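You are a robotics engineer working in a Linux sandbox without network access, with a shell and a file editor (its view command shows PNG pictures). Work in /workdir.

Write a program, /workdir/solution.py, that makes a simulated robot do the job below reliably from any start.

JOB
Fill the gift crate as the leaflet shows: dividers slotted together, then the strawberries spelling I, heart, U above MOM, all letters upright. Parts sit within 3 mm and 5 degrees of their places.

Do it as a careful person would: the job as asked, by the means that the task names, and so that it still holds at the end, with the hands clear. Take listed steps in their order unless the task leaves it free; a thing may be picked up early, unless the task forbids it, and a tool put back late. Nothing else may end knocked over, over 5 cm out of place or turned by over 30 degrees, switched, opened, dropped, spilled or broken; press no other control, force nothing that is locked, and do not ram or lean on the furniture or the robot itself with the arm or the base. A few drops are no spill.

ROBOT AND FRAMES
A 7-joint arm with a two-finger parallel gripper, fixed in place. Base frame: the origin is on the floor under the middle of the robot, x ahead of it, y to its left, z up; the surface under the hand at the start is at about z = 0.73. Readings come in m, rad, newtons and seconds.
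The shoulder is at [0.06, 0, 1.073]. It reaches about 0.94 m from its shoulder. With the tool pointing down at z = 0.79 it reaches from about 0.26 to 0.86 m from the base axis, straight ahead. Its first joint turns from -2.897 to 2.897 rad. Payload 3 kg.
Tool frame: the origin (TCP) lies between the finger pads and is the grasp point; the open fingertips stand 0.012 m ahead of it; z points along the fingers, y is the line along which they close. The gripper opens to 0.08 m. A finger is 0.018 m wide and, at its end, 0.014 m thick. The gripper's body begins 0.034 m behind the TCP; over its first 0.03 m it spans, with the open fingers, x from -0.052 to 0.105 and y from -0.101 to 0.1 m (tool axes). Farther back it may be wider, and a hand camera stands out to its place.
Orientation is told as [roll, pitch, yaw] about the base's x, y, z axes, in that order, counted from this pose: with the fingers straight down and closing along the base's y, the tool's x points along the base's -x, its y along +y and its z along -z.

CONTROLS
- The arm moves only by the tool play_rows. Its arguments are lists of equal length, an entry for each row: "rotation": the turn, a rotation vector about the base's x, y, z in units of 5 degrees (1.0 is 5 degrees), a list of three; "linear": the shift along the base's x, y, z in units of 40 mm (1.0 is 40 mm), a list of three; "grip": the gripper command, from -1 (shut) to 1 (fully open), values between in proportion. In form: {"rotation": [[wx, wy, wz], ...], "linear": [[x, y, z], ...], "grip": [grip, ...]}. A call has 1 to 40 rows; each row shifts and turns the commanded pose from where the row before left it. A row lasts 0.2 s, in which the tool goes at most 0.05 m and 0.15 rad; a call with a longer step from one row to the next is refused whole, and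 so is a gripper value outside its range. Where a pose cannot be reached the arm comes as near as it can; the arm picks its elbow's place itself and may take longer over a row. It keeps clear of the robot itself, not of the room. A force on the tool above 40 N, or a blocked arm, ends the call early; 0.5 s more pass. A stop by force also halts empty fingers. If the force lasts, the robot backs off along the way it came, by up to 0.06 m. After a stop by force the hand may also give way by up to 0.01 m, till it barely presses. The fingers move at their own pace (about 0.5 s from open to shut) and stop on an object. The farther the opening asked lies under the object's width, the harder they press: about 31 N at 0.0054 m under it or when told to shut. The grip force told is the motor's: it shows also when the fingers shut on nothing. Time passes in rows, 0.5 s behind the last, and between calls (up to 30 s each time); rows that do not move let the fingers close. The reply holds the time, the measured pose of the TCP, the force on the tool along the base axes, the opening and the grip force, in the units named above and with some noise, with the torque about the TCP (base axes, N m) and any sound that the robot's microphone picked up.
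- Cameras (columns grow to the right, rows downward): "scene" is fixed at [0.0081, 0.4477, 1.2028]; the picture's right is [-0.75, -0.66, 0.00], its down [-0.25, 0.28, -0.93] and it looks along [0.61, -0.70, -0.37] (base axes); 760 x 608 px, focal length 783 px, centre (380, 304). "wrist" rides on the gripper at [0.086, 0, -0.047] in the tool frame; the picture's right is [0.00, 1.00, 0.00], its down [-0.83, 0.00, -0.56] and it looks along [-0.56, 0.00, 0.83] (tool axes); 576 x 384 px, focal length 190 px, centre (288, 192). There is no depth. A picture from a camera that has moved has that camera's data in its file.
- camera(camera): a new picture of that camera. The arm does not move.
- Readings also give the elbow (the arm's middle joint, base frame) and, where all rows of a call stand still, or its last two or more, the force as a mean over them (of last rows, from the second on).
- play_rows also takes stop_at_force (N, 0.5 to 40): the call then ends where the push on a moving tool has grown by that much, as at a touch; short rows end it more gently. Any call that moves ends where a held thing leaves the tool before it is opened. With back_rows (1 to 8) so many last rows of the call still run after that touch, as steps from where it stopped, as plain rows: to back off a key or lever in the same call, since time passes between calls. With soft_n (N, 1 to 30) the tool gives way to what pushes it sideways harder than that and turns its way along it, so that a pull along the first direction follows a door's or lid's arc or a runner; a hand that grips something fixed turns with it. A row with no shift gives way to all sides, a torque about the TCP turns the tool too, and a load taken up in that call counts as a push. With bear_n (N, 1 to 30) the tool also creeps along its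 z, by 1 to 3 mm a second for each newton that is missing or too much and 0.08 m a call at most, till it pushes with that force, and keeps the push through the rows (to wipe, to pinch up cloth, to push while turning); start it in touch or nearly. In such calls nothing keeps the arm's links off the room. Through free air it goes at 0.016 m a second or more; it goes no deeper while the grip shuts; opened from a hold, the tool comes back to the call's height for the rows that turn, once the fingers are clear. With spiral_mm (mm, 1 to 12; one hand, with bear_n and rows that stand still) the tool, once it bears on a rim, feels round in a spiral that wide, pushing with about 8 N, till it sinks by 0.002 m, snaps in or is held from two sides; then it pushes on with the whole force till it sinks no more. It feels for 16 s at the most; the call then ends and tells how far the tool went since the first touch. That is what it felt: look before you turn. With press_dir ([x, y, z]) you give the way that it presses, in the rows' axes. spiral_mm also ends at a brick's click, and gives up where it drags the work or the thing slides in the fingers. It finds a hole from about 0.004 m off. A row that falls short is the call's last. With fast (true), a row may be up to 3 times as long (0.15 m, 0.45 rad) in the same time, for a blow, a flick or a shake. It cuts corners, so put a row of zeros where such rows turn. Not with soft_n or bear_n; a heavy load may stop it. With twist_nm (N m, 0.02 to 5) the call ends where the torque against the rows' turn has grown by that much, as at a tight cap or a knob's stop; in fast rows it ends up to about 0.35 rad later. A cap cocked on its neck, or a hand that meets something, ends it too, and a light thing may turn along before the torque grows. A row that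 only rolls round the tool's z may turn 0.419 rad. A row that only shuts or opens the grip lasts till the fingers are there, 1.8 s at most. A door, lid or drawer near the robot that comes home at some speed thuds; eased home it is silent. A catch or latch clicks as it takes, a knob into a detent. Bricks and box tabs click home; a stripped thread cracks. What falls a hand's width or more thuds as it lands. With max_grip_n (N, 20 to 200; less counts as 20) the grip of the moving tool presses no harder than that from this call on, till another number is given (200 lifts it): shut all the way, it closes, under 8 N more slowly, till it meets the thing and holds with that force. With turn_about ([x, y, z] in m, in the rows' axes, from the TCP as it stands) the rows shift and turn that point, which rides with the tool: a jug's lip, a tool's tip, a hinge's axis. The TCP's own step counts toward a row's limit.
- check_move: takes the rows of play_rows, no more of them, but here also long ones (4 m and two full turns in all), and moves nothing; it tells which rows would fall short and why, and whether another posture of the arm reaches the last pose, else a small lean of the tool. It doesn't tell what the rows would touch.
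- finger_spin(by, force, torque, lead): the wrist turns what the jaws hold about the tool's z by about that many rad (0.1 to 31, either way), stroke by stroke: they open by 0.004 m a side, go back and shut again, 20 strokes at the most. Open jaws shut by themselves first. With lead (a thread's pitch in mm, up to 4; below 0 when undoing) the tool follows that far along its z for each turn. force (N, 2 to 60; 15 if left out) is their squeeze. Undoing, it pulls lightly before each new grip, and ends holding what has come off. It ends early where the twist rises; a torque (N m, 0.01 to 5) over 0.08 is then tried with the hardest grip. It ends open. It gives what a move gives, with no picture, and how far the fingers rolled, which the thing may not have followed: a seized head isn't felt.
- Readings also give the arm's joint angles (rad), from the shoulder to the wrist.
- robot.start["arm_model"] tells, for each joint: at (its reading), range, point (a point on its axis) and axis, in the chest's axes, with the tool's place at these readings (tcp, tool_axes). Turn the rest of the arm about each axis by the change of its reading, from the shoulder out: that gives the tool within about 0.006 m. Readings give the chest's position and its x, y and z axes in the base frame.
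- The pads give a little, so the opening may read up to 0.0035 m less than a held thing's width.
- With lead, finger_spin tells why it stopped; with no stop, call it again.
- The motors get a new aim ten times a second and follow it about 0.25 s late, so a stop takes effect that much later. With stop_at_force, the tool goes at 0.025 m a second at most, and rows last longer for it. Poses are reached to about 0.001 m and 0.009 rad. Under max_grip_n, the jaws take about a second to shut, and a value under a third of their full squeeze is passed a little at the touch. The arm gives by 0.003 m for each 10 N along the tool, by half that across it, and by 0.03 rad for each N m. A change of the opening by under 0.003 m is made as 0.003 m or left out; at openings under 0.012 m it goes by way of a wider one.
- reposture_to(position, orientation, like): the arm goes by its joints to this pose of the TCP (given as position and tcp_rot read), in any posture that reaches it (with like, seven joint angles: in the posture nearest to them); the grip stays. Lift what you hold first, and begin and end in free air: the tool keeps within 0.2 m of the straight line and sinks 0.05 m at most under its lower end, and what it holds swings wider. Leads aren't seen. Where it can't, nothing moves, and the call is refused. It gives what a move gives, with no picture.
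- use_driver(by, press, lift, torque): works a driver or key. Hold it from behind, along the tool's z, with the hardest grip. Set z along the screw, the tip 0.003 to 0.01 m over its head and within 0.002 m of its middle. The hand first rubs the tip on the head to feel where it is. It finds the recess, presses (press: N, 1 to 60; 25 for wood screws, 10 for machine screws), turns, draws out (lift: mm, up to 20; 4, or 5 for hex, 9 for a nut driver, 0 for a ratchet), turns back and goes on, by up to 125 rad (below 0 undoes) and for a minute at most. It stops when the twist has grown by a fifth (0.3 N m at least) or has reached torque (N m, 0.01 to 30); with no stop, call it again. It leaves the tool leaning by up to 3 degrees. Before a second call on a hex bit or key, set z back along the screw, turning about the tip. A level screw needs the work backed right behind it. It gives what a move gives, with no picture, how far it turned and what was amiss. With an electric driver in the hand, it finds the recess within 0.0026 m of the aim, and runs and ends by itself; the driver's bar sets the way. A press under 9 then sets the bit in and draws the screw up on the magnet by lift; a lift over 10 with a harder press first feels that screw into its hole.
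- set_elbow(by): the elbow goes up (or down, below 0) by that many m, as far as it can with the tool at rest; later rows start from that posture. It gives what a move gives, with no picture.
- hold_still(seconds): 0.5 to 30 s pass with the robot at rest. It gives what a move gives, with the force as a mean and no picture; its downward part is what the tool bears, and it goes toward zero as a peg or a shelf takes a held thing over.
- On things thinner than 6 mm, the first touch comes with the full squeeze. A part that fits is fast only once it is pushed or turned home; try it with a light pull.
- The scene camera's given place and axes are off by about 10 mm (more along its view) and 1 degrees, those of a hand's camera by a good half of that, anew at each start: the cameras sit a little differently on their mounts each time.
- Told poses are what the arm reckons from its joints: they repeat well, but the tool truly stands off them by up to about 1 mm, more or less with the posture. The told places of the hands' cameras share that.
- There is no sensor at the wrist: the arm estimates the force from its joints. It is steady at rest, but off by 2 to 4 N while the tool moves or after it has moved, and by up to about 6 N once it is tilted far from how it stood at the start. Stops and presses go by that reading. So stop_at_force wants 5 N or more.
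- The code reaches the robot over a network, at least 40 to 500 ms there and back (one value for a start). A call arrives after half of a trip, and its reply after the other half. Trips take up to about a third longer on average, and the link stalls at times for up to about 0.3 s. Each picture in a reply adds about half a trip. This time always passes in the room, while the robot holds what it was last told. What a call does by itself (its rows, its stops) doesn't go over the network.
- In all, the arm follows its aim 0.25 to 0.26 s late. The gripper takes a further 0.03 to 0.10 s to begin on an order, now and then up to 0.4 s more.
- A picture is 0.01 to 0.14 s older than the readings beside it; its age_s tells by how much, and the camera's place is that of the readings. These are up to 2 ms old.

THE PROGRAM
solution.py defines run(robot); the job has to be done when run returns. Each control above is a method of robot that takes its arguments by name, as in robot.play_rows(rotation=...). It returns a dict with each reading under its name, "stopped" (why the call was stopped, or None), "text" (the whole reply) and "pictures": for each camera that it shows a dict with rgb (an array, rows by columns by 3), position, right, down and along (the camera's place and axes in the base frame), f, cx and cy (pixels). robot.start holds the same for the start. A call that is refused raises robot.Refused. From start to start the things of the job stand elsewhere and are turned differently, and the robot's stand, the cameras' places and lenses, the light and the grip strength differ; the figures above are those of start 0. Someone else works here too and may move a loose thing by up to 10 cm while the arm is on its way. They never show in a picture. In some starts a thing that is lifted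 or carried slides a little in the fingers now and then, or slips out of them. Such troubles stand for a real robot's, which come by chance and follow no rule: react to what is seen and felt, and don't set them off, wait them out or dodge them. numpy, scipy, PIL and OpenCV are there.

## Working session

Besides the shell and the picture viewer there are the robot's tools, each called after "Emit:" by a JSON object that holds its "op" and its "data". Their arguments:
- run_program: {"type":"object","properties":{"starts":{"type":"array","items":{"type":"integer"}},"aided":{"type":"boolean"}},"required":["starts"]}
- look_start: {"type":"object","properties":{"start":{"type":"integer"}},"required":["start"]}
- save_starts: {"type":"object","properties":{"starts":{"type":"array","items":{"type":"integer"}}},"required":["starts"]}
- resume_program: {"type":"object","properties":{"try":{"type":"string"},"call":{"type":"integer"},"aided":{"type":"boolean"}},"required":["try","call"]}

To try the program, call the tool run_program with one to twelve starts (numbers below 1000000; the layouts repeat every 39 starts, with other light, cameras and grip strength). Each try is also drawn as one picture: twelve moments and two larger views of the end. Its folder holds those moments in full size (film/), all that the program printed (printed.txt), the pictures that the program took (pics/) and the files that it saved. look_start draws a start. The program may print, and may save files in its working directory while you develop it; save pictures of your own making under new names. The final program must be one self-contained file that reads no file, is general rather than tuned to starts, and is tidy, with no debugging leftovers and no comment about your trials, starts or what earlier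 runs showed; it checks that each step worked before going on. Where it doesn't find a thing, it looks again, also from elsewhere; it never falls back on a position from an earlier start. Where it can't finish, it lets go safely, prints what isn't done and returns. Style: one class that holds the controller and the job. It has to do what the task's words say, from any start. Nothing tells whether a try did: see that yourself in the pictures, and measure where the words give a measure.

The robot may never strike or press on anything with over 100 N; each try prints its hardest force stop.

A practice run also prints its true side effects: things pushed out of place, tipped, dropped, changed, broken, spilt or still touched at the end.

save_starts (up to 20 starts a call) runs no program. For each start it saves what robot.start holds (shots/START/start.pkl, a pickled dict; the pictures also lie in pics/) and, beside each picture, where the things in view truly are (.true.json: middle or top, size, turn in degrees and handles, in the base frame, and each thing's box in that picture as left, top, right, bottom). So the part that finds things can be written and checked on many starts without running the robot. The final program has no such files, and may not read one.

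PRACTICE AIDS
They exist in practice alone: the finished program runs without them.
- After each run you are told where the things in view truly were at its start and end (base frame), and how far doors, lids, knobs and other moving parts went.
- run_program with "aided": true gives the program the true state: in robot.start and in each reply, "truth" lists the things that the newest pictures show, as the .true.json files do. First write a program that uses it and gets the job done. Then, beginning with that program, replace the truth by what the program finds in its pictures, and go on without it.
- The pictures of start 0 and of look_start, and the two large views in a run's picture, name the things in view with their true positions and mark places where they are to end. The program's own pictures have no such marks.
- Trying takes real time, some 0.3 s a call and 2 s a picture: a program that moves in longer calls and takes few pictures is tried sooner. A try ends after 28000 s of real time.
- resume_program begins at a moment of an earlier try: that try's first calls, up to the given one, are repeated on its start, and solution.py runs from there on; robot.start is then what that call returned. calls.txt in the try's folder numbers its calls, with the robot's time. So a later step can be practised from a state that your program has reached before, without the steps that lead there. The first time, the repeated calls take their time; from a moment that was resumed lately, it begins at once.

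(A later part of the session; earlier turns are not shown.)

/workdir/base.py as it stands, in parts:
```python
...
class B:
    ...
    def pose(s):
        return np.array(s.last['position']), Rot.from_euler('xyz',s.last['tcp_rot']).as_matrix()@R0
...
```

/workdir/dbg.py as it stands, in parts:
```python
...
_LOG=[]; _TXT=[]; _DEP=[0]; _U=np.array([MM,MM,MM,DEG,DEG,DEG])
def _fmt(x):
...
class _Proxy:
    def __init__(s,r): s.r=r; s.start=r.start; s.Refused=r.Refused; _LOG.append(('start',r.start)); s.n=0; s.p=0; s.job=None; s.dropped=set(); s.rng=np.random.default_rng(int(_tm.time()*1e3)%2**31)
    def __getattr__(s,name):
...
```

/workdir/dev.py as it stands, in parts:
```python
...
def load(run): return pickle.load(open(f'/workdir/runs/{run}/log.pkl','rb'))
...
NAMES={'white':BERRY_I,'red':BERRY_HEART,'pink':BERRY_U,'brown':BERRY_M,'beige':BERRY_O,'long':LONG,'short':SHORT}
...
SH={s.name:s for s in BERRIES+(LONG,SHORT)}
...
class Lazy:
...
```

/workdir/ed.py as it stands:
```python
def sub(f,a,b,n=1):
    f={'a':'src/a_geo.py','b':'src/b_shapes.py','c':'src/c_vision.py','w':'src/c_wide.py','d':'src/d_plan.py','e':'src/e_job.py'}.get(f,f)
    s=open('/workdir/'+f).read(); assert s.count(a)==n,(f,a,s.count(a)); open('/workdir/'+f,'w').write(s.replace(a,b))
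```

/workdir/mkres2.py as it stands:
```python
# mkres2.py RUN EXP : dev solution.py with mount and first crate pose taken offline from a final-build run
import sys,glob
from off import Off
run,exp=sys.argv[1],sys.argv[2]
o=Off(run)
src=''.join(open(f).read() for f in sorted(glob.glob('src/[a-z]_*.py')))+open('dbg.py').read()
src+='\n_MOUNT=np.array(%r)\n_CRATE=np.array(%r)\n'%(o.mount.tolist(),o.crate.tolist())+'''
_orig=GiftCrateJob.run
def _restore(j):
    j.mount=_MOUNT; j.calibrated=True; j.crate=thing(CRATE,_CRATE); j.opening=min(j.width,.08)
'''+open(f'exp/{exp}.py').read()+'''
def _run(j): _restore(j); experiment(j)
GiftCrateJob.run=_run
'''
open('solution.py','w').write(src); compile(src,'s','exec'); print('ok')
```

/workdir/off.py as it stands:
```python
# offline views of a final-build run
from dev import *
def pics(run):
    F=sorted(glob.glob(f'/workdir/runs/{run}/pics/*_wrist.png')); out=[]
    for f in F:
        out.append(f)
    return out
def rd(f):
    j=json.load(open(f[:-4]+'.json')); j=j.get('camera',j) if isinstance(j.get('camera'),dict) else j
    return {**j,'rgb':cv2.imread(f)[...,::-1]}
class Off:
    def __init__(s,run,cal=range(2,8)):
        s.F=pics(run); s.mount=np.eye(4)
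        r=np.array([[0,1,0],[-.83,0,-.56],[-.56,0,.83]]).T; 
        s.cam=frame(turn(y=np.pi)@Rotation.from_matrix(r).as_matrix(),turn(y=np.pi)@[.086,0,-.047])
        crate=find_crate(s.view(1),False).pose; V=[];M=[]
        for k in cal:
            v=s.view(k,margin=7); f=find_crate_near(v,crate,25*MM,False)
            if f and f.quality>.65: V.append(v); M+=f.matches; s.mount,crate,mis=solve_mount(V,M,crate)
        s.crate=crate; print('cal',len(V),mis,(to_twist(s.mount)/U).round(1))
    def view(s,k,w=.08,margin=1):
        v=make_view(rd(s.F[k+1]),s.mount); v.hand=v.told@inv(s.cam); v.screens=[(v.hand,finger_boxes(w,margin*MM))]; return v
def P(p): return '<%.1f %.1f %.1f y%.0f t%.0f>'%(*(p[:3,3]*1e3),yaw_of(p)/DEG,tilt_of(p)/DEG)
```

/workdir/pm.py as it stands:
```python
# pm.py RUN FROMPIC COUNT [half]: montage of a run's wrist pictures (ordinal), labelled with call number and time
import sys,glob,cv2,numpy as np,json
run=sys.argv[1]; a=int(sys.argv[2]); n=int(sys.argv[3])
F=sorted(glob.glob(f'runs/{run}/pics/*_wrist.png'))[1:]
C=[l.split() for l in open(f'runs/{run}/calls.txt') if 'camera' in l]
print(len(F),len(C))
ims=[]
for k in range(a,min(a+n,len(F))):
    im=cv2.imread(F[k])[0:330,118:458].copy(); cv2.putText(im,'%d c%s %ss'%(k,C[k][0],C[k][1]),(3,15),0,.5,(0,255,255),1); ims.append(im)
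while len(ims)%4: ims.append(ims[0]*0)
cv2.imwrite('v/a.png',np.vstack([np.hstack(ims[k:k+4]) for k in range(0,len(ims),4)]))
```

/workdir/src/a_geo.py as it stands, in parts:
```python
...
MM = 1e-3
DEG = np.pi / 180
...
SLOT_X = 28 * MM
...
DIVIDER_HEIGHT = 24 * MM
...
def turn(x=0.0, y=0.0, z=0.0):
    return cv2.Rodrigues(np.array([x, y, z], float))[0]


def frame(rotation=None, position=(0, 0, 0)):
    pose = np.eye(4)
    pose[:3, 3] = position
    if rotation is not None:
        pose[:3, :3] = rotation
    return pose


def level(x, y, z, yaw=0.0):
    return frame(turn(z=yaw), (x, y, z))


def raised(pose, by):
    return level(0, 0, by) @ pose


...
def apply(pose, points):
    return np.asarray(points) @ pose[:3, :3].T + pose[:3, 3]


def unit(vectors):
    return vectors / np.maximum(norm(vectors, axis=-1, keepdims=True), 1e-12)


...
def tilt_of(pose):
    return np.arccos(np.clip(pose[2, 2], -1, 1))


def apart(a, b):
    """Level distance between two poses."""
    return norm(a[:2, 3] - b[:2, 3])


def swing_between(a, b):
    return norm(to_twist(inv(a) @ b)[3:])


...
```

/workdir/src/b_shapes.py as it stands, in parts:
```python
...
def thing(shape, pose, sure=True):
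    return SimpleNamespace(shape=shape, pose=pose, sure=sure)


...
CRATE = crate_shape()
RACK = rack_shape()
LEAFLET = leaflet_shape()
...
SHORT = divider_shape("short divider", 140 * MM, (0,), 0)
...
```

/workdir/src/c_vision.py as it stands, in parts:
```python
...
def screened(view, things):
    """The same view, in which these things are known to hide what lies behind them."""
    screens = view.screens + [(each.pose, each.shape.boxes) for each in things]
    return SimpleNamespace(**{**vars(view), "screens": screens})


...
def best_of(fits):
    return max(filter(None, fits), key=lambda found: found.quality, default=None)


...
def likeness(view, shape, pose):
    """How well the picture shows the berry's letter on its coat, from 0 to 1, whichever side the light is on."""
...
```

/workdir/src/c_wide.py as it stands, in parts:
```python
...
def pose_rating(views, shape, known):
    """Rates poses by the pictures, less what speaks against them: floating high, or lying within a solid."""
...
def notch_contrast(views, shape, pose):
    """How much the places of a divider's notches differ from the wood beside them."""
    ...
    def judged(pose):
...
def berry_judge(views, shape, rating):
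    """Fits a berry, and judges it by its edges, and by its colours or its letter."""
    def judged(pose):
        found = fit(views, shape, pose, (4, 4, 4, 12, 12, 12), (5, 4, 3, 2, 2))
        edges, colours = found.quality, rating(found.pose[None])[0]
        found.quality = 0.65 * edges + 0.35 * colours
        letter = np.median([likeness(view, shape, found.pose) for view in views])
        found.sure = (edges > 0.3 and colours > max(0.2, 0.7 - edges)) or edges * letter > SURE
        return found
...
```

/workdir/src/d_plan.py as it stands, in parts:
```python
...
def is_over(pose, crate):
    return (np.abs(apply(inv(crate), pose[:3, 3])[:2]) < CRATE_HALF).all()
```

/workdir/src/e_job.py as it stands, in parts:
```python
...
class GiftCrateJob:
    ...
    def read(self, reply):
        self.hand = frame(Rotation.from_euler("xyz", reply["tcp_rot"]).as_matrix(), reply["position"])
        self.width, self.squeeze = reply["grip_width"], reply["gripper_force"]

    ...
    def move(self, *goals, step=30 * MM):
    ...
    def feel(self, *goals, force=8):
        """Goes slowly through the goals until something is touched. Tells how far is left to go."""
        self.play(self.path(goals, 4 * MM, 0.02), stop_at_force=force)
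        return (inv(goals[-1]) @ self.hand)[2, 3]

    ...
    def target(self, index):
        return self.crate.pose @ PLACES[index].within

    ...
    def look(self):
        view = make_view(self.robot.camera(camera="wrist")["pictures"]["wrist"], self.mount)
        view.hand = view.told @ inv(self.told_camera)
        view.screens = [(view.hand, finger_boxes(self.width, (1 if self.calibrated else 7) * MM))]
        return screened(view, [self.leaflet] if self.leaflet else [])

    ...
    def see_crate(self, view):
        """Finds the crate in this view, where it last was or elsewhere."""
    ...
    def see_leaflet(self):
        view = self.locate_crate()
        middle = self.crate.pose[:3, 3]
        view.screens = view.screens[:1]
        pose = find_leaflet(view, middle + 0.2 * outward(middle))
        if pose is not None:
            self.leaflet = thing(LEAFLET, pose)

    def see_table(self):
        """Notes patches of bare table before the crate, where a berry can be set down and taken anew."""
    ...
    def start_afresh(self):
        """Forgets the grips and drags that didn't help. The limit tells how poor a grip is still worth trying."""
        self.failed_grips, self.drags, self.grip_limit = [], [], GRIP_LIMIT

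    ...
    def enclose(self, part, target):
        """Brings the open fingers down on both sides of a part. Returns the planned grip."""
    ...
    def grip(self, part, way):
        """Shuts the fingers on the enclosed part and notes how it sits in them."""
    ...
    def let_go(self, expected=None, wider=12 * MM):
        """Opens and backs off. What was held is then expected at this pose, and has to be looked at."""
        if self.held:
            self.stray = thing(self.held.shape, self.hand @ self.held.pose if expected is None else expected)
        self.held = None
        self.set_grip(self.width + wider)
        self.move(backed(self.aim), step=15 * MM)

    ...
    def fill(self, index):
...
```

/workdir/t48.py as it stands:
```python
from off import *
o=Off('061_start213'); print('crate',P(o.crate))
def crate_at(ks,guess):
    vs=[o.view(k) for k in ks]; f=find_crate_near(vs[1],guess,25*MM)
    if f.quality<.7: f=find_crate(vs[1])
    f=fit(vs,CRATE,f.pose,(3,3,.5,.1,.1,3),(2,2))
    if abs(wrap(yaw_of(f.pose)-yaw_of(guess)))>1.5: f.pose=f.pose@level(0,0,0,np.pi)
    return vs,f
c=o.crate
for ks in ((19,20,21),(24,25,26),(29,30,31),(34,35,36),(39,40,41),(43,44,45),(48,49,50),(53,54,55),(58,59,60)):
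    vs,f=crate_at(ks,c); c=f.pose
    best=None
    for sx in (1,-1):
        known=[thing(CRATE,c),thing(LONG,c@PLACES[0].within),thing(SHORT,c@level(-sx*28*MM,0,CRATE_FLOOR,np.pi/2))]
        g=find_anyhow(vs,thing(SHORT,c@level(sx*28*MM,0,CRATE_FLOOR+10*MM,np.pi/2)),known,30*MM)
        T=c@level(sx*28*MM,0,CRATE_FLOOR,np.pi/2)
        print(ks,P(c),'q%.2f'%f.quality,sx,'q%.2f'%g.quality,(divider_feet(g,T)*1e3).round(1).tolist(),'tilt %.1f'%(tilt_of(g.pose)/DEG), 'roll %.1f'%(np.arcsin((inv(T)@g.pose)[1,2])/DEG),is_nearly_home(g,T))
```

Emit:
{"op": "resume_program", "data": {"try": "061_start213", "call": 70, "aided": true}}

```text
start 213: the program ran to its end; ended at 146 s after 2 calls; force stops 0; side effects: divider short1 is still touched; picture: runs/064_start213/film.png
truly, at the start (base frame, m): gift crate middle [0.544, 0.403, 0.745], turned 64.0 degrees; long divider middle [0.368, 0.645, 0.75], turned -21.0 degrees; short divider middle [0.339, 0.57, 0.75], turned -21.0 degrees; short divider middle [0.353, 0.607, 0.75], turned -21.0 degrees; white letter strawberry middle [0.76, 0.172, 0.753], turned -30.0 degrees; red heart strawberry middle [0.633, 0.256, 0.753], turned 67.0 degrees; pink letter strawberry middle [0.716, 0.327, 0.752], turned -36.0 degrees; brown letter strawberry middle [0.767, 0.278, 0.753], turned -56.0 degrees; beige letter strawberry middle [0.816, 0.229, 0.753], turned -22.0 degrees; brown letter strawberry middle [0.71, 0.221, 0.753], turned -39.0 degrees; baking tray middle [0.737, 0.248, 0.735], turned -44.0 degrees
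truly, at the end (base frame, m): gift crate middle [0.545, 0.407, 0.745], turned 63.0 degrees; long divider middle [0.546, 0.407, 0.748], turned -117.0 degrees; short divider middle [0.559, 0.432, 0.748], turned -27.0 degrees; short divider middle [0.532, 0.383, 0.779], turned -27.0 degrees; white letter strawberry middle [0.76, 0.172, 0.753], turned -30.0 degrees; red heart strawberry middle [0.633, 0.256, 0.753], turned 67.0 degrees; brown letter strawberry middle [0.71, 0.221, 0.753], turned -39.0 degrees; baking tray middle [0.737, 0.248, 0.735], turned -44.0 degrees; divider rack middle [0.354, 0.609, 0.738], turned -21.0 degrees; crate leaflet middle [0.731, 0.643, 0.863], turned -44.0 degrees
start [0.532, 0.383, 0.779] -27.0 1 [0.767, 0.792] inhand [-17.7  -0.4 -12.2] in crate [-27.3   0.7  34. ] [0.545, 0.407, 0.745]
[-17.3, -0.3, -22.9, 0.3, 0.0, -0.0] crate<545.1 407.7 729.9 y-116.8 t0.0> q0.88
0 <557.7 432.7 735.9 y-26.8 t0.0>
1 <532.4 382.8 735.9 y-26.8 t0.0>
ERR -0,1,0/0 1,1,0/0 -1,1,31/0t1 168,263,-2/87 95,112,-2/-176 -62,154,-2/81 70,289,-2/61 36,355,-2/95 35,264,-2/78
calls 2 pics 2 cpu 0
```

```bash
cd /workdir && python - <<'E'
s=open('dbg.py').read()
s=s.replace("s.start=r.start; s.Refused=r.Refused; _LOG.append(('start',r.start))","s.start=r.start if 'wrist' in r.start.get('pictures',{}) else r.camera(camera='wrist'); s.Refused=r.Refused; _LOG.append(('start',s.start))")
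open('dbg.py','w').write(s)
E
cat > exp/s1.py <<'E'
def show(j,tag):
    r=j.robot.camera(camera='wrist'); c=[t for t in r['truth'] if 'crate' in t['name'] and 'leaf' not in t['name']][0]
    for t in r['truth']:
        if 'short' in t['name'] and t['centre'][1]<c['centre'][1]: print(tag,_fmt(j.hand),r['force'],t['centre'],t['yaw'],t.get('tilt'),t['foot_top_z'],'inhand',(apply(inv(j.hand),np.array(t['centre']))*1e3).round(1),c['centre'])
def experiment(j):
    show(j,'start'); print(j.robot.r.start['text']); j.robot.camera(camera='scene')
E
python mkres2.py 061_start213 s1
```

```text
cal 6 0.3660016498349756 [ 8.6  3.2 -5.7 -0.2 -0.5  0.5]
ok
```

Emit:
{"op": "resume_program", "data": {"try": "061_start213", "call": 72, "aided": true}}

```text
start 213: the program crashed; ended at 151 s after 1 calls; force stops 0; side effects: divider short1 is still touched; picture: runs/065_start213/film.png
truly, at the start (base frame, m): gift crate middle [0.544, 0.403, 0.745], turned 64.0 degrees; long divider middle [0.368, 0.645, 0.75], turned -21.0 degrees; short divider middle [0.339, 0.57, 0.75], turned -21.0 degrees; short divider middle [0.353, 0.607, 0.75], turned -21.0 degrees; white letter strawberry middle [0.76, 0.172, 0.753], turned -30.0 degrees; red heart strawberry middle [0.633, 0.256, 0.753], turned 67.0 degrees; pink letter strawberry middle [0.716, 0.327, 0.752], turned -36.0 degrees; brown letter strawberry middle [0.767, 0.278, 0.753], turned -56.0 degrees; beige letter strawberry middle [0.816, 0.229, 0.753], turned -22.0 degrees; brown letter strawberry middle [0.71, 0.221, 0.753], turned -39.0 degrees; baking tray middle [0.737, 0.248, 0.735], turned -44.0 degrees
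truly, at the end (base frame, m): gift crate middle [0.544, 0.408, 0.745], turned 63.0 degrees; long divider middle [0.545, 0.408, 0.748], turned -117.0 degrees; short divider middle [0.558, 0.433, 0.748], turned -27.0 degrees; short divider middle [0.532, 0.385, 0.762], turned -27.0 degrees; white letter strawberry middle [0.76, 0.172, 0.753], turned -30.0 degrees; red heart strawberry middle [0.633, 0.256, 0.753], turned 67.0 degrees; brown letter strawberry middle [0.71, 0.221, 0.753], turned -39.0 degrees; baking tray middle [0.737, 0.248, 0.735], turned -44.0 degrees; divider rack middle [0.354, 0.609, 0.738], turned -21.0 degrees; crate leaflet middle [0.731, 0.643, 0.863], turned -44.0 degrees
Traceback (most recent call last):
  File "solution.py", line 2132, in run
    p.job=GiftCrateJob(p); p.job.run()
          ~~~~~~~~~~~~^^^
  File "solution.py", line 1289, in __init__
    self.read(robot.start)
    ~~~~~~~~~^^^^^^^^^^^^^
  File "solution.py", line 1303, in read
    self.hand = frame(Rotation.from_euler("xyz", reply["tcp_rot"]).as_matrix(), reply["position"])
                                                 ~~~~~^^^^^^^^^^^
KeyError: 'tcp_rot'

Traceback (most recent call last):
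  File "solution.py", line 2137, in run
    if c and p.job.crate:
             ^^^^^^^^^^^
AttributeError: 'NoneType' object has no attribute 'crate'
```

```bash
cd /workdir && python - <<'E'
s=open('dbg.py').read()
s=s.replace("else r.camera(camera='wrist'); s.Refused","else {**r.start,'pictures':r.camera(camera='wrist')['pictures']}; s.Refused")
open('dbg.py','w').write(s)
E
sed -i "s/_fmt(j.hand),r\['force'\],/_fmt(j.hand),/" exp/s1.py; python mkres2.py 061_start213 s1
```

```text
cal 6 0.3660016498349756 [ 8.6  3.2 -5.7 -0.2 -0.5  0.5]
ok
```

Emit:
{"op": "resume_program", "data": {"try": "061_start213", "call": 72, "aided": true}}

```text
start 213: the program ran to its end; ended at 152 s after 3 calls; force stops 0; side effects: divider short1 is still touched; picture: runs/066_start213/film.png
truly, at the start (base frame, m): gift crate middle [0.544, 0.403, 0.745], turned 64.0 degrees; long divider middle [0.368, 0.645, 0.75], turned -21.0 degrees; short divider middle [0.339, 0.57, 0.75], turned -21.0 degrees; short divider middle [0.353, 0.607, 0.75], turned -21.0 degrees; white letter strawberry middle [0.76, 0.172, 0.753], turned -30.0 degrees; red heart strawberry middle [0.633, 0.256, 0.753], turned 67.0 degrees; pink letter strawberry middle [0.716, 0.327, 0.752], turned -36.0 degrees; brown letter strawberry middle [0.767, 0.278, 0.753], turned -56.0 degrees; beige letter strawberry middle [0.816, 0.229, 0.753], turned -22.0 degrees; brown letter strawberry middle [0.71, 0.221, 0.753], turned -39.0 degrees; baking tray middle [0.737, 0.248, 0.735], turned -44.0 degrees
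truly, at the end (base frame, m): gift crate middle [0.544, 0.408, 0.745], turned 63.0 degrees; long divider middle [0.545, 0.408, 0.748], turned -117.0 degrees; short divider middle [0.558, 0.433, 0.748], turned -27.0 degrees; short divider middle [0.532, 0.385, 0.762], turned -27.0 degrees; white letter strawberry middle [0.76, 0.172, 0.753], turned -30.0 degrees; red heart strawberry middle [0.633, 0.256, 0.753], turned 67.0 degrees; brown letter strawberry middle [0.71, 0.221, 0.753], turned -39.0 degrees; baking tray middle [0.737, 0.248, 0.735], turned -44.0 degrees; divider rack middle [0.354, 0.609, 0.738], turned -21.0 degrees; crate leaflet middle [0.731, 0.643, 0.863], turned -44.0 degrees
start <514.6 392.7 771.0 y153.5 t0.5> [0.532, 0.385, 0.762] -27.0 9 [0.74, 0.784] inhand [-19.   -0.8  -9. ] [0.544, 0.408, 0.745]
time: 150.7
position: [0.5146, 0.3927, 0.771]
tcp_rot: [-0.009, -0.002, 2.679]
force: [-2.4, -0.2, 2.3]
wrist_torque: [-0.04, 0.09, -0.13]
grip_width: 0.0034
gripper_force: 32.3
joint angles: [0.194, 0.738, 0.504, 1.967, -0.616, 0.585, -1.567]
elbow: [0.3139, 0.0899, 1.258]
joints allow a turn about the tool's z of: [4.712, -2.269]
chest position: [-0.0, -0.0002, 1.0729]
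chest axes: [[1.0, 0.0, 0.0], [0.0, 1.0, 0.0], [0.0, 0.0, 1.0]]
stopped in row 15: the force on the tool changed by as much as was asked; the commanded pose now lies on the row's line, as far along as the tool got
ERR 0,-1,0/0 0,-2,4/0t9 -1,-1,0/0 -56,-335,-2/-93 -95,-183,-2/4 pink? -35,-200,-2/-102 beige? -147,-200,-2/-102
calls 2 pics 2 cpu 0
```

Emit:
{"op": "resume_program", "data": {"try": "061_start213", "call": 71, "aided": true}}

```text
start 213: the program ran to its end; ended at 148 s after 3 calls; force stops 0; side effects: divider short1 is still touched; picture: runs/067_start213/film.png
truly, at the start (base frame, m): gift crate middle [0.544, 0.403, 0.745], turned 64.0 degrees; long divider middle [0.368, 0.645, 0.75], turned -21.0 degrees; short divider middle [0.339, 0.57, 0.75], turned -21.0 degrees; short divider middle [0.353, 0.607, 0.75], turned -21.0 degrees; white letter strawberry middle [0.76, 0.172, 0.753], turned -30.0 degrees; red heart strawberry middle [0.633, 0.256, 0.753], turned 67.0 degrees; pink letter strawberry middle [0.716, 0.327, 0.752], turned -36.0 degrees; brown letter strawberry middle [0.767, 0.278, 0.753], turned -56.0 degrees; beige letter strawberry middle [0.816, 0.229, 0.753], turned -22.0 degrees; brown letter strawberry middle [0.71, 0.221, 0.753], turned -39.0 degrees; baking tray middle [0.737, 0.248, 0.735], turned -44.0 degrees
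truly, at the end (base frame, m): gift crate middle [0.545, 0.407, 0.745], turned 63.0 degrees; long divider middle [0.546, 0.407, 0.748], turned -117.0 degrees; short divider middle [0.559, 0.432, 0.748], turned -27.0 degrees; short divider middle [0.533, 0.383, 0.785], turned -27.0 degrees; white letter strawberry middle [0.76, 0.172, 0.753], turned -30.0 degrees; red heart strawberry middle [0.633, 0.256, 0.753], turned 67.0 degrees; brown letter strawberry middle [0.71, 0.221, 0.753], turned -39.0 degrees; baking tray middle [0.737, 0.248, 0.735], turned -44.0 degrees; divider rack middle [0.354, 0.609, 0.738], turned -21.0 degrees; crate leaflet middle [0.731, 0.643, 0.863], turned -44.0 degrees
start <515.3 391.2 795.1 y153.5 t6.9> [0.533, 0.383, 0.785] -27.0 7 [0.765, 0.806] inhand [-18.1  -0.5 -12.4] [0.545, 0.407, 0.745]
time: 147.0
position: [0.5153, 0.3912, 0.7951]
tcp_rot: [-0.003, 0.12, 2.679]
force: [-0.6, -0.4, -0.9]
wrist_torque: [0.08, -0.12, 0.01]
grip_width: 0.0034
gripper_force: 32.3
joint angles: [0.271, 0.649, 0.443, 2.005, -0.702, 0.59, -1.454]
elbow: [0.2919, 0.1009, 1.28]
joints allow a turn about the tool's z of: [4.538, -2.443]
chest position: [-0.0, -0.0002, 1.0729]
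chest axes: [[1.0, 0.0001, 0.0], [-0.0001, 1.0, 0.0], [0.0, 0.0, 1.0]]
ERR 0,-1,0/0 -0,-1,29/0t7 -1,-1,0/0 -56,-333,-2/-93 -95,-182,-2/4 pink? -35,-198,-2/-102 beige? -147,-198,-2/-102
calls 2 pics 2 cpu 0
```

```bash
cd /workdir && cat > p64.py <<'E'
from ed import sub
sub('e','''    def take(self, part, target):
        way = self.enclose(part, target)
        self.grip(part, way)
        self.move(raised(self.aim, 12 * MM), step=6 * MM)
        if way.kind == "faces" and is_over(part.pose, self.crate.pose) and not self.see_crate(self.look()):
            self.feel(way.hand)
            self.let_go()
            raise RuntimeError("the crate came up with it")
        self.start_afresh()
''','''    def draw_out(self):
        """Pulls the held divider out of the crate. It leans towards the crate's middle meanwhile, which keeps
        the heavier side on the table; hanging by one side, the crate would lock on to it."""
        start = self.aim
        inward = np.clip((inv(start) @ self.crate.pose)[1, 3] / SLOT_X, -1, 1)
        leaning = start @ frame(turn(x=-3 * DEG * inward))
        self.move(leaning, raised(leaning, DIVIDER_HEIGHT), step=3 * MM)
        if not self.see_crate(self.look()):
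            self.feel(start)
            self.let_go()
            raise RuntimeError("the crate came up with it")

    def take(self, part, target):
        way = self.enclose(part, target)
        self.grip(part, way)
        if way.kind == "faces" and is_over(part.pose, self.crate.pose):
            self.draw_out()
        else:
            self.move(raised(self.aim, 12 * MM), step=6 * MM)
        self.start_afresh()
''')
sub('e','''(1.5, 15, 18), (2.5, 15, 3),
                                           (1.7, 10, 0), (1.7, -1, 0))]''','''(1.5, 15, 18), (3.7, 15, 3),
                                           (2.9, 10, 0), (2.9, -1, 0))]''')
sub('w','''    if divider:
        flipped =''','''    if divider:
        found = best_of([found, judged(stood_up(shape, found.pose))])
        flipped =''')
sub('w','''def slid_lengthwise(''','''def stood_up(shape, pose):
    """The pose turned about the divider's higher long edge until it stands. That edge shows best, and looks
    much the same however the slat hangs from it."""
    across = unit(np.cross((0, 0, 1), pose[:3, 0])) * np.sign(pose[2, 2])
    edge = np.array([0, 0, DIVIDER_HEIGHT * (pose[2, 2] > 0)])
    return frame(np.c_[pose[:3, 0], across, np.cross(pose[:3, 0], across)], apply(pose, edge)) @ level(*-edge)


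def slid_lengthwise(''')
E
PYTHONPATH=. python p64.py && sed -i 's/for sx in (1,-1)/for sx in (-1,)/' t48.py && python t48.py
```

```text
cal 6 0.3660016498349756 [ 8.6  3.2 -5.7 -0.2 -0.5  0.5]
crate <543.5 403.4 729.5 y63 t0>
(19, 20, 21) <544.9 407.8 729.5 y63 t0> q0.89 -1 q0.37 [[2.9, -101.9, 23.3], [5.0, 38.1, 20.8]] tilt 12.6 roll 0.8 False
(24, 25, 26) <544.1 408.4 729.4 y63 t0> q0.91 -1 q0.96 [[67.8, -0.4, 4.3], [-70.6, -2.0, 25.1]] tilt 8.4 roll 0.9 False
(29, 30, 31) <547.2 414.5 729.4 y64 t0> q0.90 -1 q0.95 [[-70.9, -0.4, 21.0], [67.9, -0.3, 2.3]] tilt 7.5 roll 0.4 False
(34, 35, 36) <548.4 417.5 729.4 y65 t0> q0.90 -1 q0.94 [[-70.8, 0.4, 21.3], [67.9, -0.4, 2.9]] tilt 7.7 roll 2.5 False
(39, 40, 41) <549.9 421.1 729.5 y65 t0> q0.89 -1 q0.95 [[-71.5, 1.0, 24.4], [66.6, 0.4, 1.2]] tilt 9.4 roll 0.0 False
(43, 44, 45) <538.8 424.7 729.5 y63 t0> q0.90 -1 q0.91 [[-71.6, 1.6, 24.7], [66.2, 0.1, 0.2]] tilt 9.9 roll -0.1 False
(48, 49, 50) <541.5 430.7 729.4 y62 t0> q0.91 -1 q0.83 [[-71.2, 0.5, 24.6], [66.7, -0.2, 0.9]] tilt 9.6 roll 0.1 False
(53, 54, 55) <542.3 436.0 729.4 y63 t0> q0.91 -1 q0.95 [[-72.1, 0.9, 24.4], [65.9, -0.3, 1.1]] tilt 9.5 roll 0.1 False
(58, 59, 60) <547.6 442.1 729.4 y61 t0> q0.89 -1 q0.95 [[66.3, -0.2, 1.1], [-71.7, 0.3, 24.4]] tilt 9.4 roll 0.1 False
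```

```bash
cd /workdir && cat > p65.py <<'E'
from ed import sub
sub('w','''    if divider:
        found = best_of([found, judged(stood_up(shape, found.pose))])
        flipped =''','''    if divider:
        if abs(found.pose[2, 2]) > 0.64:
            found = best_of([found, judged(stood_up(shape, found.pose))])
        flipped =''')
E
PYTHONPATH=. python p65.py; cat t47.py; ls runs | wc -l; ls runs/*/log.pkl | wc -l
```

```text
# fringe benchmark: upright berries outside the crate, displaced guesses
from dev import *
import sys,gc
old={}
for f in sorted(glob.glob('/workdir/old/src_057/[a-z]_*.py')): exec(compile(open(f).read(),f,'exec'),old)
SH.update(crate=CRATE,rack=RACK,leaflet=LEAFLET); KEY={v.name:k for k,v in NAMES.items()}
rng=np.random.default_rng(int(sys.argv[1])); n=0
logs=[f for f in sorted(glob.glob('runs/*/log.pkl')) if int(f[5:8]) in (34,43,44,56,59,62)]
for f in logs[int(sys.argv[1])::2]:
    run=f.split('/')[1]; L=load(run); V=Lazy(L); m=0
    for t,r in L:
        if t!='find' or 'berry' not in r['guess'][0] or r['radius']>.05 or m>=1: continue
        k=r['pic']-1; sh=SH[r['guess'][0]]; c=apply(r['pose'],sh.middle)
        T=[t for q in V.P[k-2:k+1] for t in q.get('truth') or [] if t['name'].startswith(KEY[sh.name]) and norm(t['centre']-c)<.012]
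        if not T or is_over(r['pose'],V.P[k]['state']['crate']): continue
        T=T[-1]; m+=1; views=V[k-2:k+1]; a=rng.uniform(0,6.28); d=rng.uniform(.04,.075)
        g=level(d*np.cos(a),d*np.sin(a),0)@r['pose']; o=[]
        for ns in (old,globals()):
            S={s.name:s for s in ns['BERRIES']+(ns['LONG'],ns['SHORT'],ns['CRATE'],ns['RACK'],ns['LEAFLET'])}; t0=time.time()
            x=ns['find_anyhow'](views,thing(S[sh.name],g),[thing(S[n],p) for n,p in r['known']],.03)
            e=norm(apply(x.pose,sh.middle)-c)*1e3; s=swing_between(x.pose,r['pose'])/DEG
            o.append('%s q%.2f e%.0f s%.0f %.0fs'%('none' if not x.sure else 'good' if e<4 and s<12 else 'WRONG',x.quality,e,s,time.time()-t0))
        print(run,k,sh.name,'tilt',T['tilt'],'d%.0f'%(d*1e3),' | '.join(o),flush=True)
    del L,V; gc.collect()
173
144
```

```bash
cd /workdir && sed -n '/^def colour_misfit/,/^def find_berry_near/p' src/c_vision.py; cat > t50.py <<'E'
# upright berries: does a flipped start end as a sure, wrong pose, and what tells the two apart?
from dev import *
import sys,gc
SH.update(crate=CRATE,rack=RACK,leaflet=LEAFLET); KEY={v.name:k for k,v in NAMES.items()}
logs=[f for f in sorted(glob.glob('runs/*/log.pkl')) if int(f[5:8]) in (34,43,44,56,59,62)]
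for f in logs[int(sys.argv[1])::2]:
    run=f.split('/')[1]; L=load(run); V=Lazy(L); m=0
    for t,r in L:
        if t!='find' or 'berry' not in r['guess'][0] or r['radius']>.05 or m>=1 or tilt_of(r['pose'])>40*DEG: continue
        k=r['pic']-1; sh=SH[r['guess'][0]]
        if is_over(r['pose'],V.P[k]['state']['crate']): continue
        m+=1; known=[thing(SH[n],p) for n,p in r['known']]; views=V[k-2:k+1]
        rating=pose_rating(views,sh,known); sv=[screened(v,known) for v in views]; J=berry_judge(sv,sh,rating); o=[]
        for p in (r['pose'],r['pose']@level(0,0,0,np.pi),r['pose']@level(0,8*MM,0,np.pi)):
            x=J(p); o.append('%s q%.2f c%.2f l%.2f s%.0f'%('S' if x.sure else '-',x.quality,rating(x.pose[None])[0],np.median([likeness(v,sh,x.pose) for v in sv]),swing_between(x.pose,r['pose'])/DEG))
        print(run,k,sh.name,'t%.0f'%(tilt_of(r['pose'])/DEG),' | '.join(o),flush=True)
    del L,V; gc.collect()
E
(python t50.py 0 > o0.txt & python t50.py 1 > o1.txt; wait); cat o0.txt o1.txt
```

```text
def colour_misfit(shape, chroma, light):
    """Squared distance from a berry's colour, in units of its usual spread."""
    spread = 0.045 + 0.09 * np.abs(shape.colour[:2])
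    return (((chroma - shape.colour[:2]) / spread) ** 2).sum(-1) + ((light - shape.colour[2]) / 0.4) ** 2


def likeness(view, shape, pose):
    """How well the picture shows the berry's letter on its coat, from 0 to 1, whichever side the light is on."""
    camera = inv(view.pose) @ pose
    seen = [points[((unit(inv(camera)[:3, 3] - points) * normals).sum(1) > 0.35) & in_sight(view, pose, points)]
            for points, normals in ((shape.coat, shape.coat_normals), (shape.points, shape.normals))]
    if min(map(len, seen)) < 8:
        return 0.0
    pixels = [project(view, apply(camera, points)) for points in seen]
    lights = [sample(view.light, each) for each in pixels]
    terms = [np.c_[points, np.ones(len(points))] for points in seen]
    shading = np.linalg.lstsq(terms[0], lights[0], rcond=None)[0]
    coat, letter = (light - term @ shading for light, term in zip(lights, terms))
    even = (colour_misfit(shape, sample(view.chroma, pixels[0]), lights[0]) < 14) & (np.abs(coat) < 0.3)
    contrast = np.clip(shape.letter_sign * (letter - coat[:, None]) / 0.25, -1, 1).mean()
    return max(contrast, 0) * min(1, even.mean() / 0.9)


def fit_berry(view, shape, pose):
    found = fit([view], shape, pose, (8, 8, 3, 2, 2, 15), (3, 2, 2, 2))
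    found.quality *= likeness(view, shape, found.pose)
    return found


def find_berry_near(view, shape, place, radius):
034_start134 60 berry O t0 S q0.90 c0.90 l1.00 s0 | S q0.41 c0.58 l0.15 s168 | S q0.60 c0.52 l0.58 s179
034_start142 88 berry M t1 S q0.90 c0.89 l1.00 s0 | S q0.51 c0.64 l0.16 s175 | S q0.50 c0.47 l0.45 s176
043_start1067 65 berry O t1 S q0.95 c0.97 l1.00 s0 | S q0.45 c0.60 l0.24 s175 | S q0.65 c0.58 l0.65 s177
043_start1125 51 berry M t2 S q0.85 c0.81 l1.00 s1 | S q0.46 c0.55 l0.02 s174 | S q0.45 c0.45 l0.36 s178
043_start1153 86 berry M t18 - q0.38 c0.13 l0.13 s2 | - q0.36 c0.07 l0.06 s173 | - q0.33 c0.02 l0.00 s176
044_start1003 52 berry heart t14 S q0.81 c0.67 l1.00 s0 | - q0.29 c0.31 l0.00 s177 | - q0.30 c0.25 l0.00 s178
044_start1005 56 berry O t0 S q0.89 c0.86 l1.00 s0 | S q0.53 c0.56 l0.52 s173 | S q0.61 c0.47 l0.51 s179
044_start1009 68 berry O t1 S q0.92 c0.87 l1.00 s0 | S q0.49 c0.49 l0.40 s179 | S q0.61 c0.41 l0.52 s178
056_start1015 75 berry I t0 S q0.85 c0.66 l1.00 s0 | S q0.38 c0.38 l0.33 s170 | S q0.55 c0.30 l0.43 s180
056_start1017 58 berry M t1 S q0.84 c0.76 l1.00 s0 | S q0.48 c0.56 l0.17 s169 | S q0.47 c0.37 l0.40 s178
056_start1019 57 berry I t1 S q0.84 c0.67 l1.00 s0 | S q0.45 c0.43 l0.25 s180 | S q0.57 c0.34 l0.52 s180
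056_start1021 49 berry U t1 S q0.92 c0.88 l1.00 s0 | S q0.45 c0.55 l0.24 s173 | S q0.47 c0.37 l0.14 s179
056_start1023 34 berry I t1 S q0.77 c0.50 l1.00 s0 | - q0.32 c0.27 l0.47 s175 | - q0.45 c0.17 l0.66 s179
059_start14 77 berry O t1 S q0.94 c0.94 l1.00 s0 | S q0.40 c0.54 l0.08 s176 | S q0.65 c0.51 l0.67 s179
059_start21 94 berry M t1 S q0.81 c0.85 l1.00 s0 | S q0.46 c0.63 l0.44 s174 | S q0.45 c0.49 l0.52 s179
059_start29 78 berry M t1 S q0.78 c0.73 l1.00 s0 | S q0.39 c0.46 l0.13 s177 | S q0.38 c0.25 l0.44 s178
062_start212 44 berry heart t0 S q0.85 c0.70 l1.00 s0 | - q0.28 c0.28 l0.00 s176 | - q0.31 c0.19 l0.00 s174
034_start119 64 berry U t14 S q0.89 c0.84 l1.00 s0 | S q0.49 c0.54 l0.39 s179 | S q0.54 c0.42 l0.23 s177
034_start139 39 berry I t1 S q0.79 c0.52 l1.00 s0 | - q0.34 c0.33 l0.25 s177 | S q0.49 c0.23 l0.52 s180
034_start141 77 berry M t1 S q0.89 c0.92 l1.00 s0 | S q0.49 c0.63 l0.00 s178 | S q0.49 c0.51 l0.47 s179
034_start143 56 berry M t2 S q0.88 c0.82 l1.00 s0 | S q0.52 c0.59 l0.10 s172 | S q0.51 c0.47 l0.45 s177
034_start147 41 berry I t0 S q0.84 c0.68 l1.00 s0 | S q0.38 c0.37 l0.44 s173 | S q0.54 c0.27 l0.55 s179
043_start1026 35 berry I t1 S q0.76 c0.56 l1.00 s0 | - q0.29 c0.32 l0.53 s178 | S q0.46 c0.24 l0.75 s180
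043_start1063 48 berry U t28 S q0.38 c0.35 l0.16 s13 | S q0.52 c0.52 l0.28 s171 | S q0.81 c0.66 l1.00 s169
043_start1130 32 berry I t1 S q0.78 c0.51 l1.00 s0 | - q0.31 c0.28 l0.43 s179 | - q0.49 c0.18 l0.82 s180
044_start1002 54 berry U t14 S q0.91 c0.88 l1.00 s0 | S q0.46 c0.55 l0.23 s175 | S q0.50 c0.44 l0.27 s178
044_start1004 100 berry M t1 S q0.86 c0.81 l1.00 s0 | S q0.46 c0.53 l0.13 s168 | S q0.46 c0.37 l0.36 s178
044_start1006 45 berry U t1 S q0.81 c0.72 l1.00 s0 | S q0.36 c0.41 l0.24 s179 | S q0.43 c0.28 l0.06 s179
044_start1008 291 berry O t0 S q0.89 c0.89 l1.00 s0 | S q0.46 c0.57 l0.63 s179 | S q0.60 c0.48 l0.65 s179
056_start1016 59 berry U t1 S q0.90 c0.85 l1.00 s0 | S q0.44 c0.53 l0.16 s168 | S q0.52 c0.33 l0.30 s178
056_start1018 50 berry U t1 S q0.87 c0.79 l0.99 s0 | S q0.41 c0.50 l0.24 s178 | S q0.44 c0.36 l0.10 s179
056_start1022 43 berry I t1 S q0.80 c0.62 l1.00 s0 | - q0.33 c0.34 l0.39 s176 | S q0.49 c0.28 l0.53 s179
056_start1024 66 berry M t2 S q0.85 c0.76 l1.00 s0 | S q0.39 c0.46 l0.14 s175 | S q0.44 c0.37 l0.41 s177
059_start22 130 berry M t1 S q0.91 c0.94 l1.00 s0 | S q0.53 c0.66 l0.27 s180 | S q0.55 c0.53 l0.46 s179
059_start35 51 berry heart t0 S q0.83 c0.68 l1.00 s0 | - q0.25 c0.21 l0.00 s171 | - q0.28 c0.15 l0.01 s179
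```

```bash
cd /workdir && cat > p66.py <<'E'
from ed import sub
sub('w','''    if divider:
        if abs(found.pose[2, 2]) > 0.64:
            found = best_of([found, judged(stood_up(shape, found.pose))])
        flipped = found.pose @ frame(turn(x=np.pi), 2 * shape.middle)
        as_found, over = (notch_contrast(views, shape, pose) + 0.03 * pose[2, 2] for pose in (found.pose, flipped))
        if over > as_found:
            found = judged(flipped)
        found.pose = slid_lengthwise(views, shape, found.pose)
    return found
''','''    if not divider:
        return best_of([found] + [judged(found.pose @ level(0, y * MM, 0, np.pi)) for y in (0, 8)])
    if abs(found.pose[2, 2]) > 0.64:
        found = best_of([found, judged(stood_up(shape, found.pose))])
    flipped = found.pose @ frame(turn(x=np.pi), 2 * shape.middle)
    as_found, over = (notch_contrast(views, shape, pose) + 0.03 * pose[2, 2] for pose in (found.pose, flipped))
    if over > as_found:
        found = judged(flipped)
    found.pose = slid_lengthwise(views, shape, found.pose)
    return found
''')
sub('w','''is searched for again around its own place."""''','''is searched for again around its own place, and is then
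    weighed against the poses that look most like it."""''')
E
PYTHONPATH=. python p66.py
cat > exp/s2.py <<'E'
def experiment(j):
    j.crate.pose=level(.5449,.4078,.73,63*DEG); j.see_leaflet(); j.see_table()
    j.filled={0,1} if apart(j.target(1),level(.558,.433,.736))<.03 else {0,2}
    k=({1,2}-j.filled).pop()
    j.stray=thing(SHORT,j.target(k)); print(j.fill(k))
E
python mkres2.py 061_start213 s2
```

```text
cal 6 0.3660016498349756 [ 8.6  3.2 -5.7 -0.2 -0.5  0.5]
ok
```

Emit:
{"op": "resume_program", "data": {"try": "061_start213", "call": 80}}

```text
start 213: the program ran to its end; ended at 306 s after 70 calls; force stops 0; side effects: none; picture: runs/068_start213/film.png
truly, at the start (base frame, m): gift crate middle [0.544, 0.403, 0.745], turned 64.0 degrees; long divider middle [0.368, 0.645, 0.75], turned -21.0 degrees; short divider middle [0.339, 0.57, 0.75], turned -21.0 degrees; short divider middle [0.353, 0.607, 0.75], turned -21.0 degrees; white letter strawberry middle [0.76, 0.172, 0.753], turned -30.0 degrees; red heart strawberry middle [0.633, 0.256, 0.753], turned 67.0 degrees; pink letter strawberry middle [0.716, 0.327, 0.752], turned -36.0 degrees; brown letter strawberry middle [0.767, 0.278, 0.753], turned -56.0 degrees; beige letter strawberry middle [0.816, 0.229, 0.753], turned -22.0 degrees; brown letter strawberry middle [0.71, 0.221, 0.753], turned -39.0 degrees; baking tray middle [0.737, 0.248, 0.735], turned -44.0 degrees
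truly, at the end (base frame, m): gift crate middle [0.538, 0.409, 0.745], turned 61.0 degrees; long divider middle [0.539, 0.409, 0.748], turned -119.0 degrees; short divider middle [0.552, 0.433, 0.748], turned -29.0 degrees; short divider middle [0.525, 0.384, 0.748], turned 151.0 degrees; white letter strawberry middle [0.76, 0.172, 0.753], turned -30.0 degrees; red heart strawberry middle [0.633, 0.256, 0.753], turned 67.0 degrees; pink letter strawberry middle [0.716, 0.327, 0.752], turned -36.0 degrees; brown letter strawberry middle [0.767, 0.278, 0.753], turned -56.0 degrees; beige letter strawberry middle [0.816, 0.229, 0.753], turned -22.0 degrees; brown letter strawberry middle [0.71, 0.221, 0.753], turned -39.0 degrees; baking tray middle [0.737, 0.248, 0.735], turned -44.0 degrees; divider rack middle [0.354, 0.609, 0.738], turned -21.0 degrees; crate leaflet middle [0.731, 0.643, 0.863], turned -44.0 degrees
short divider: the crate came up with it
True
calls 70 pics 19 cpu 27
```

```bash
cd /workdir && grep -v PIC runs/068_start213/trace.txt | sed -n 14,200p | cut -c1-150 | grep -v "see_crate()\|^ *= True" | head -75; python pm.py 068_start213 5 12 >/dev/null
```

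```text
      #9 t185 play_rows rows 14 -> [530.5, 383.3, 840.2] y128.9 w80.0 gf0 F[-1.0, 1.0, 0.0]  
    = (view, view, view)
    find_in((view, view, view), short divider<531.0 383.5 735.3 y-27.5 t0.0>, 0.0300)
      see_crate(view) = True crate<544.0 408.4 729.3 y-117.5 t0.1> q0.91
    = short divider<532.4 384.1 750.1 y153.4 t8.3> q0.82 
  = short divider<532.4 384.1 750.1 y153.4 t8.3> q0.82
  is_seated(short divider<532.4 384.1 750.1 y153.4 t8.3> q0.82, 2, 1.0000) = False off 14.5mm 8.5deg rel [1.0, 1.2, 14.6, -179.2]
  plan_grip(short divider<532.4 384.1 750.1 y153.4 t8.3> q0.82, <531.0 383.5 735.4 y-27.5 t0.1>) = faces c1 o22 <514.2 393.0 771.3 y153.4 t8.3>
  take(short divider<532.4 384.1 750.1 y153.4 t8.3> q0.82, <531.0 383.5 735.4 y-27.5 t0.1>)
    enclose(short divider<532.4 384.1 750.1 y153.4 t8.3> q0.82, <531.0 383.5 735.4 y-27.5 t0.1>)
      plan_grip(short divider<532.4 384.1 750.1 y153.4 t8.3> q0.82, <531.0 383.5 735.4 y-27.5 t0.1>) = faces c1 o22 <514.2 393.0 771.3 y153.4 t8.3>
      #11 t195 play_rows rows 8 -> [507.6, 395.7, 819.2] y153.3 w22.1 gf0 F[0.0, 0.0, 1.0]  
      see_part(view, short divider<532.4 384.1 750.1 y153.4 t8.3> q0.82) = short divider<532.4 384.1 750.1 y153.4 t8.3> q0.82 
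      plan_grip(short divider<532.4 384.1 750.1 y153.4 t8.3> q0.82, <531.0 383.5 735.4 y-27.5 t0.1>) = faces c1 o22 <514.2 393.0 771.3 y153.4 t8.3>
      #13 t196 play_rows rows 2 -> [507.6, 395.7, 819.2] y153.3 w22.1 gf0 F[0.0, 0.0, 1.0]  
      #14 t197 play_rows rows 2 -> [509.8, 393.9, 800.6] y153.3 w22.1 gf0 F[-1.0, 1.0, 0.0]  
      feel(<514.2 393.0 771.3 y153.4 t8.3>)
        #15 t199 play_rows rows 8 -> [513.9, 392.8, 771.3] y153.2 w22.1 gf0 F[-1.0, 0.0, 1.0]  
      = -0.0000
    = faces c1 o22 <514.2 393.0 771.3 y153.4 t8.3>
    grip(short divider<532.4 384.1 750.1 y153.4 t8.3> q0.82, faces c1 o22 <514.2 393.0 771.3 y153.4 t8.3>)
      #16 t201 play_rows rows 2 -> [513.7, 392.8, 771.5] y153.3 w3.5 gf32 F[-1.0, 0.0, 2.0]  
    draw_out()
      #17 t204 play_rows rows 11 -> [514.2, 392.0, 795.2] y153.3 w3.5 gf32 F[0.0, 0.0, -2.0]  
      see_crate(view) = False crate<543.9 408.3 729.4 y-117.5 t0.1> q0.95
      feel(<513.9 392.9 771.4 y153.3 t8.5>)
        #19 t210 play_rows rows 6 -> [513.8, 393.2, 782.0] y153.5 w3.5 gf32 F[1.0, -0.0, 3.0] stopped in row 6: the force on the tool changed by as mu
      = 0.0105
      let_go()
        #20 t211 play_rows rows 2 -> [513.7, 393.1, 782.0] y153.4 w15.5 gf0 F[1.0, 0.0, 1.0]  
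        #21 t213 play_rows rows 5 -> [507.4, 396.2, 828.5] y153.4 w15.5 gf0 F[1.0, 1.0, -0.0]  
    !! draw_out: RuntimeError('the crate came up with it')
  !! take: RuntimeError('the crate came up with it')
  back_off()
  examine(short divider<532.1 383.9 760.8 y153.5 t8.6>)
    look_around([0.531, 0.385, 0.773], 0.1100)
      #22 t215 play_rows rows 8 -> [530.6, 384.5, 840.8] y129.4 w80.0 gf0 F[-2.0, 1.0, -1.0]  
      #24 t219 play_rows rows 14 -> [530.6, 384.4, 840.5] y44.4 w80.0 gf0 F[-1.0, -0.0, 1.0]  
      #26 t223 play_rows rows 14 -> [530.7, 384.2, 840.9] y-40.8 w80.0 gf0 F[-1.0, 0.0, 1.0]  
    = (view, view, view)
    find_in((view, view, view), short divider<532.1 383.9 760.8 y153.5 t8.6>, 0.0300)
      see_crate(view) = True crate<539.5 407.3 729.5 y-118.9 t0.1> q0.87
    = short divider<531.0 384.0 763.2 y-18.9 t91.3> q0.86 
  = short divider<531.0 384.0 763.2 y-18.9 t91.3> q0.86
  is_seated(short divider<531.0 384.0 763.2 y-18.9 t91.3> q0.86, 2, 1.0000) = False off 17.7mm 91.8deg rel [3.6, 3.5, 27.8, 10.1]
  plan_grip(short divider<531.0 384.0 763.2 y-18.9 t91.3> q0.86, <526.0 382.7 735.5 y-28.9 t0.2>) = edges c31 o36 <539.8 365.9 771.2 y-26.9 t8.0>
  take(short divider<531.0 384.0 763.2 y-18.9 t91.3> q0.86, <526.0 382.7 735.5 y-28.9 t0.2>)
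    enclose(short divider<531.0 384.0 763.2 y-18.9 t91.3> q0.86, <526.0 382.7 735.5 y-28.9 t0.2>)
      plan_grip(short divider<531.0 384.0 763.2 y-18.9 t91.3> q0.86, <526.0 382.7 735.5 y-28.9 t0.2>) = edges c31 o36 <539.8 365.9 771.2 y-26.9 t8.0>
      #28 t232 play_rows rows 6 -> [533.2, 367.9, 818.7] y-27.1 w36.4 gf0 F[0.0, 0.0, 1.0]  
      see_part(view, short divider<531.0 384.0 763.2 y-18.9 t91.3> q0.86) = short divider<531.0 384.0 763.2 y-18.9 t91.3> q0.86 
      plan_grip(short divider<531.0 384.0 763.2 y-18.9 t91.3> q0.86, <526.0 382.7 735.5 y-28.9 t0.2>) = edges c31 o36 <539.8 365.9 771.2 y-26.9 t8.0>
      #30 t234 play_rows rows 2 -> [533.2, 368.0, 819.0] y-27.1 w36.4 gf0 F[0.0, -0.0, 1.0]  
      #31 t234 play_rows rows 2 -> [535.6, 367.7, 800.8] y-27.1 w36.4 gf0 F[-0.0, 0.0, 1.0]  
      feel(<539.8 365.9 771.2 y-26.9 t8.0>)
        #32 t237 play_rows rows 8 -> [540.1, 365.2, 771.5] y-26.7 w36.4 gf0 F[0.0, 0.0, 2.0]  
      = 0.0002
      #33 t238 play_rows rows 2 -> [540.1, 365.2, 771.6] y-26.7 w36.4 gf0 F[0.0, 0.0, 2.0]  
    = edges c31 o36 <539.8 365.9 771.2 y-26.9 t8.0>
    grip(short divider<531.0 384.0 763.2 y-18.9 t91.3> q0.86, edges c31 o36 <539.8 365.9 771.2 y-26.9 t8.0>)
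      #34 t239 play_rows rows 2 -> [540.2, 366.0, 772.0] y-26.7 w23.4 gf19 F[-0.0, 0.0, 2.0]  
    #35 t241 play_rows rows 4 -> [540.2, 366.0, 784.5] y-26.7 w23.4 gf19 F[0.0, 2.0, -1.0]  
  lay_on_rim(2)
    #36 t247 play_rows rows 27 -> [496.8, 399.2, 793.9] y150.7 w23.4 gf19 F[-0.0, 1.0, 1.0]  
    feel(<496.6 398.9 768.8 y151.1 t0.2>)
      #37 t249 play_rows rows 7 -> [496.3, 400.0, 769.4] y151.3 w23.4 gf19 F[-1.0, -0.0, 3.0]  
    = 0.0006
    let_go()
      #38 t250 play_rows rows 2 -> [496.3, 399.8, 768.2] y151.2 w33.4 gf0 F[-0.0, 0.0, 1.0]  
      #39 t252 play_rows rows 5 -> [496.8, 399.3, 816.8] y151.2 w33.4 gf0 F[-1.0, 0.0, 0.0]  
  examine(short divider<506.0 381.0 763.2 y151.0 t90.3>)
    look_around([0.512, 0.392, 0.763], 0.1100)
      #40 t254 play_rows rows 6 -> [512.0, 391.0, 840.0] y130.7 w80.0 gf0 F[0.0, 0.0, 1.0]  
      #42 t258 play_rows rows 14 -> [512.1, 391.2, 839.3] y46.2 w80.0 gf0 F[-0.0, 0.0, -1.0]  
      #44 t262 play_rows rows 14 -> [511.9, 391.1, 840.1] y-39.2 w80.0 gf0 F[-0.0, 1.0, -1.0]  
```

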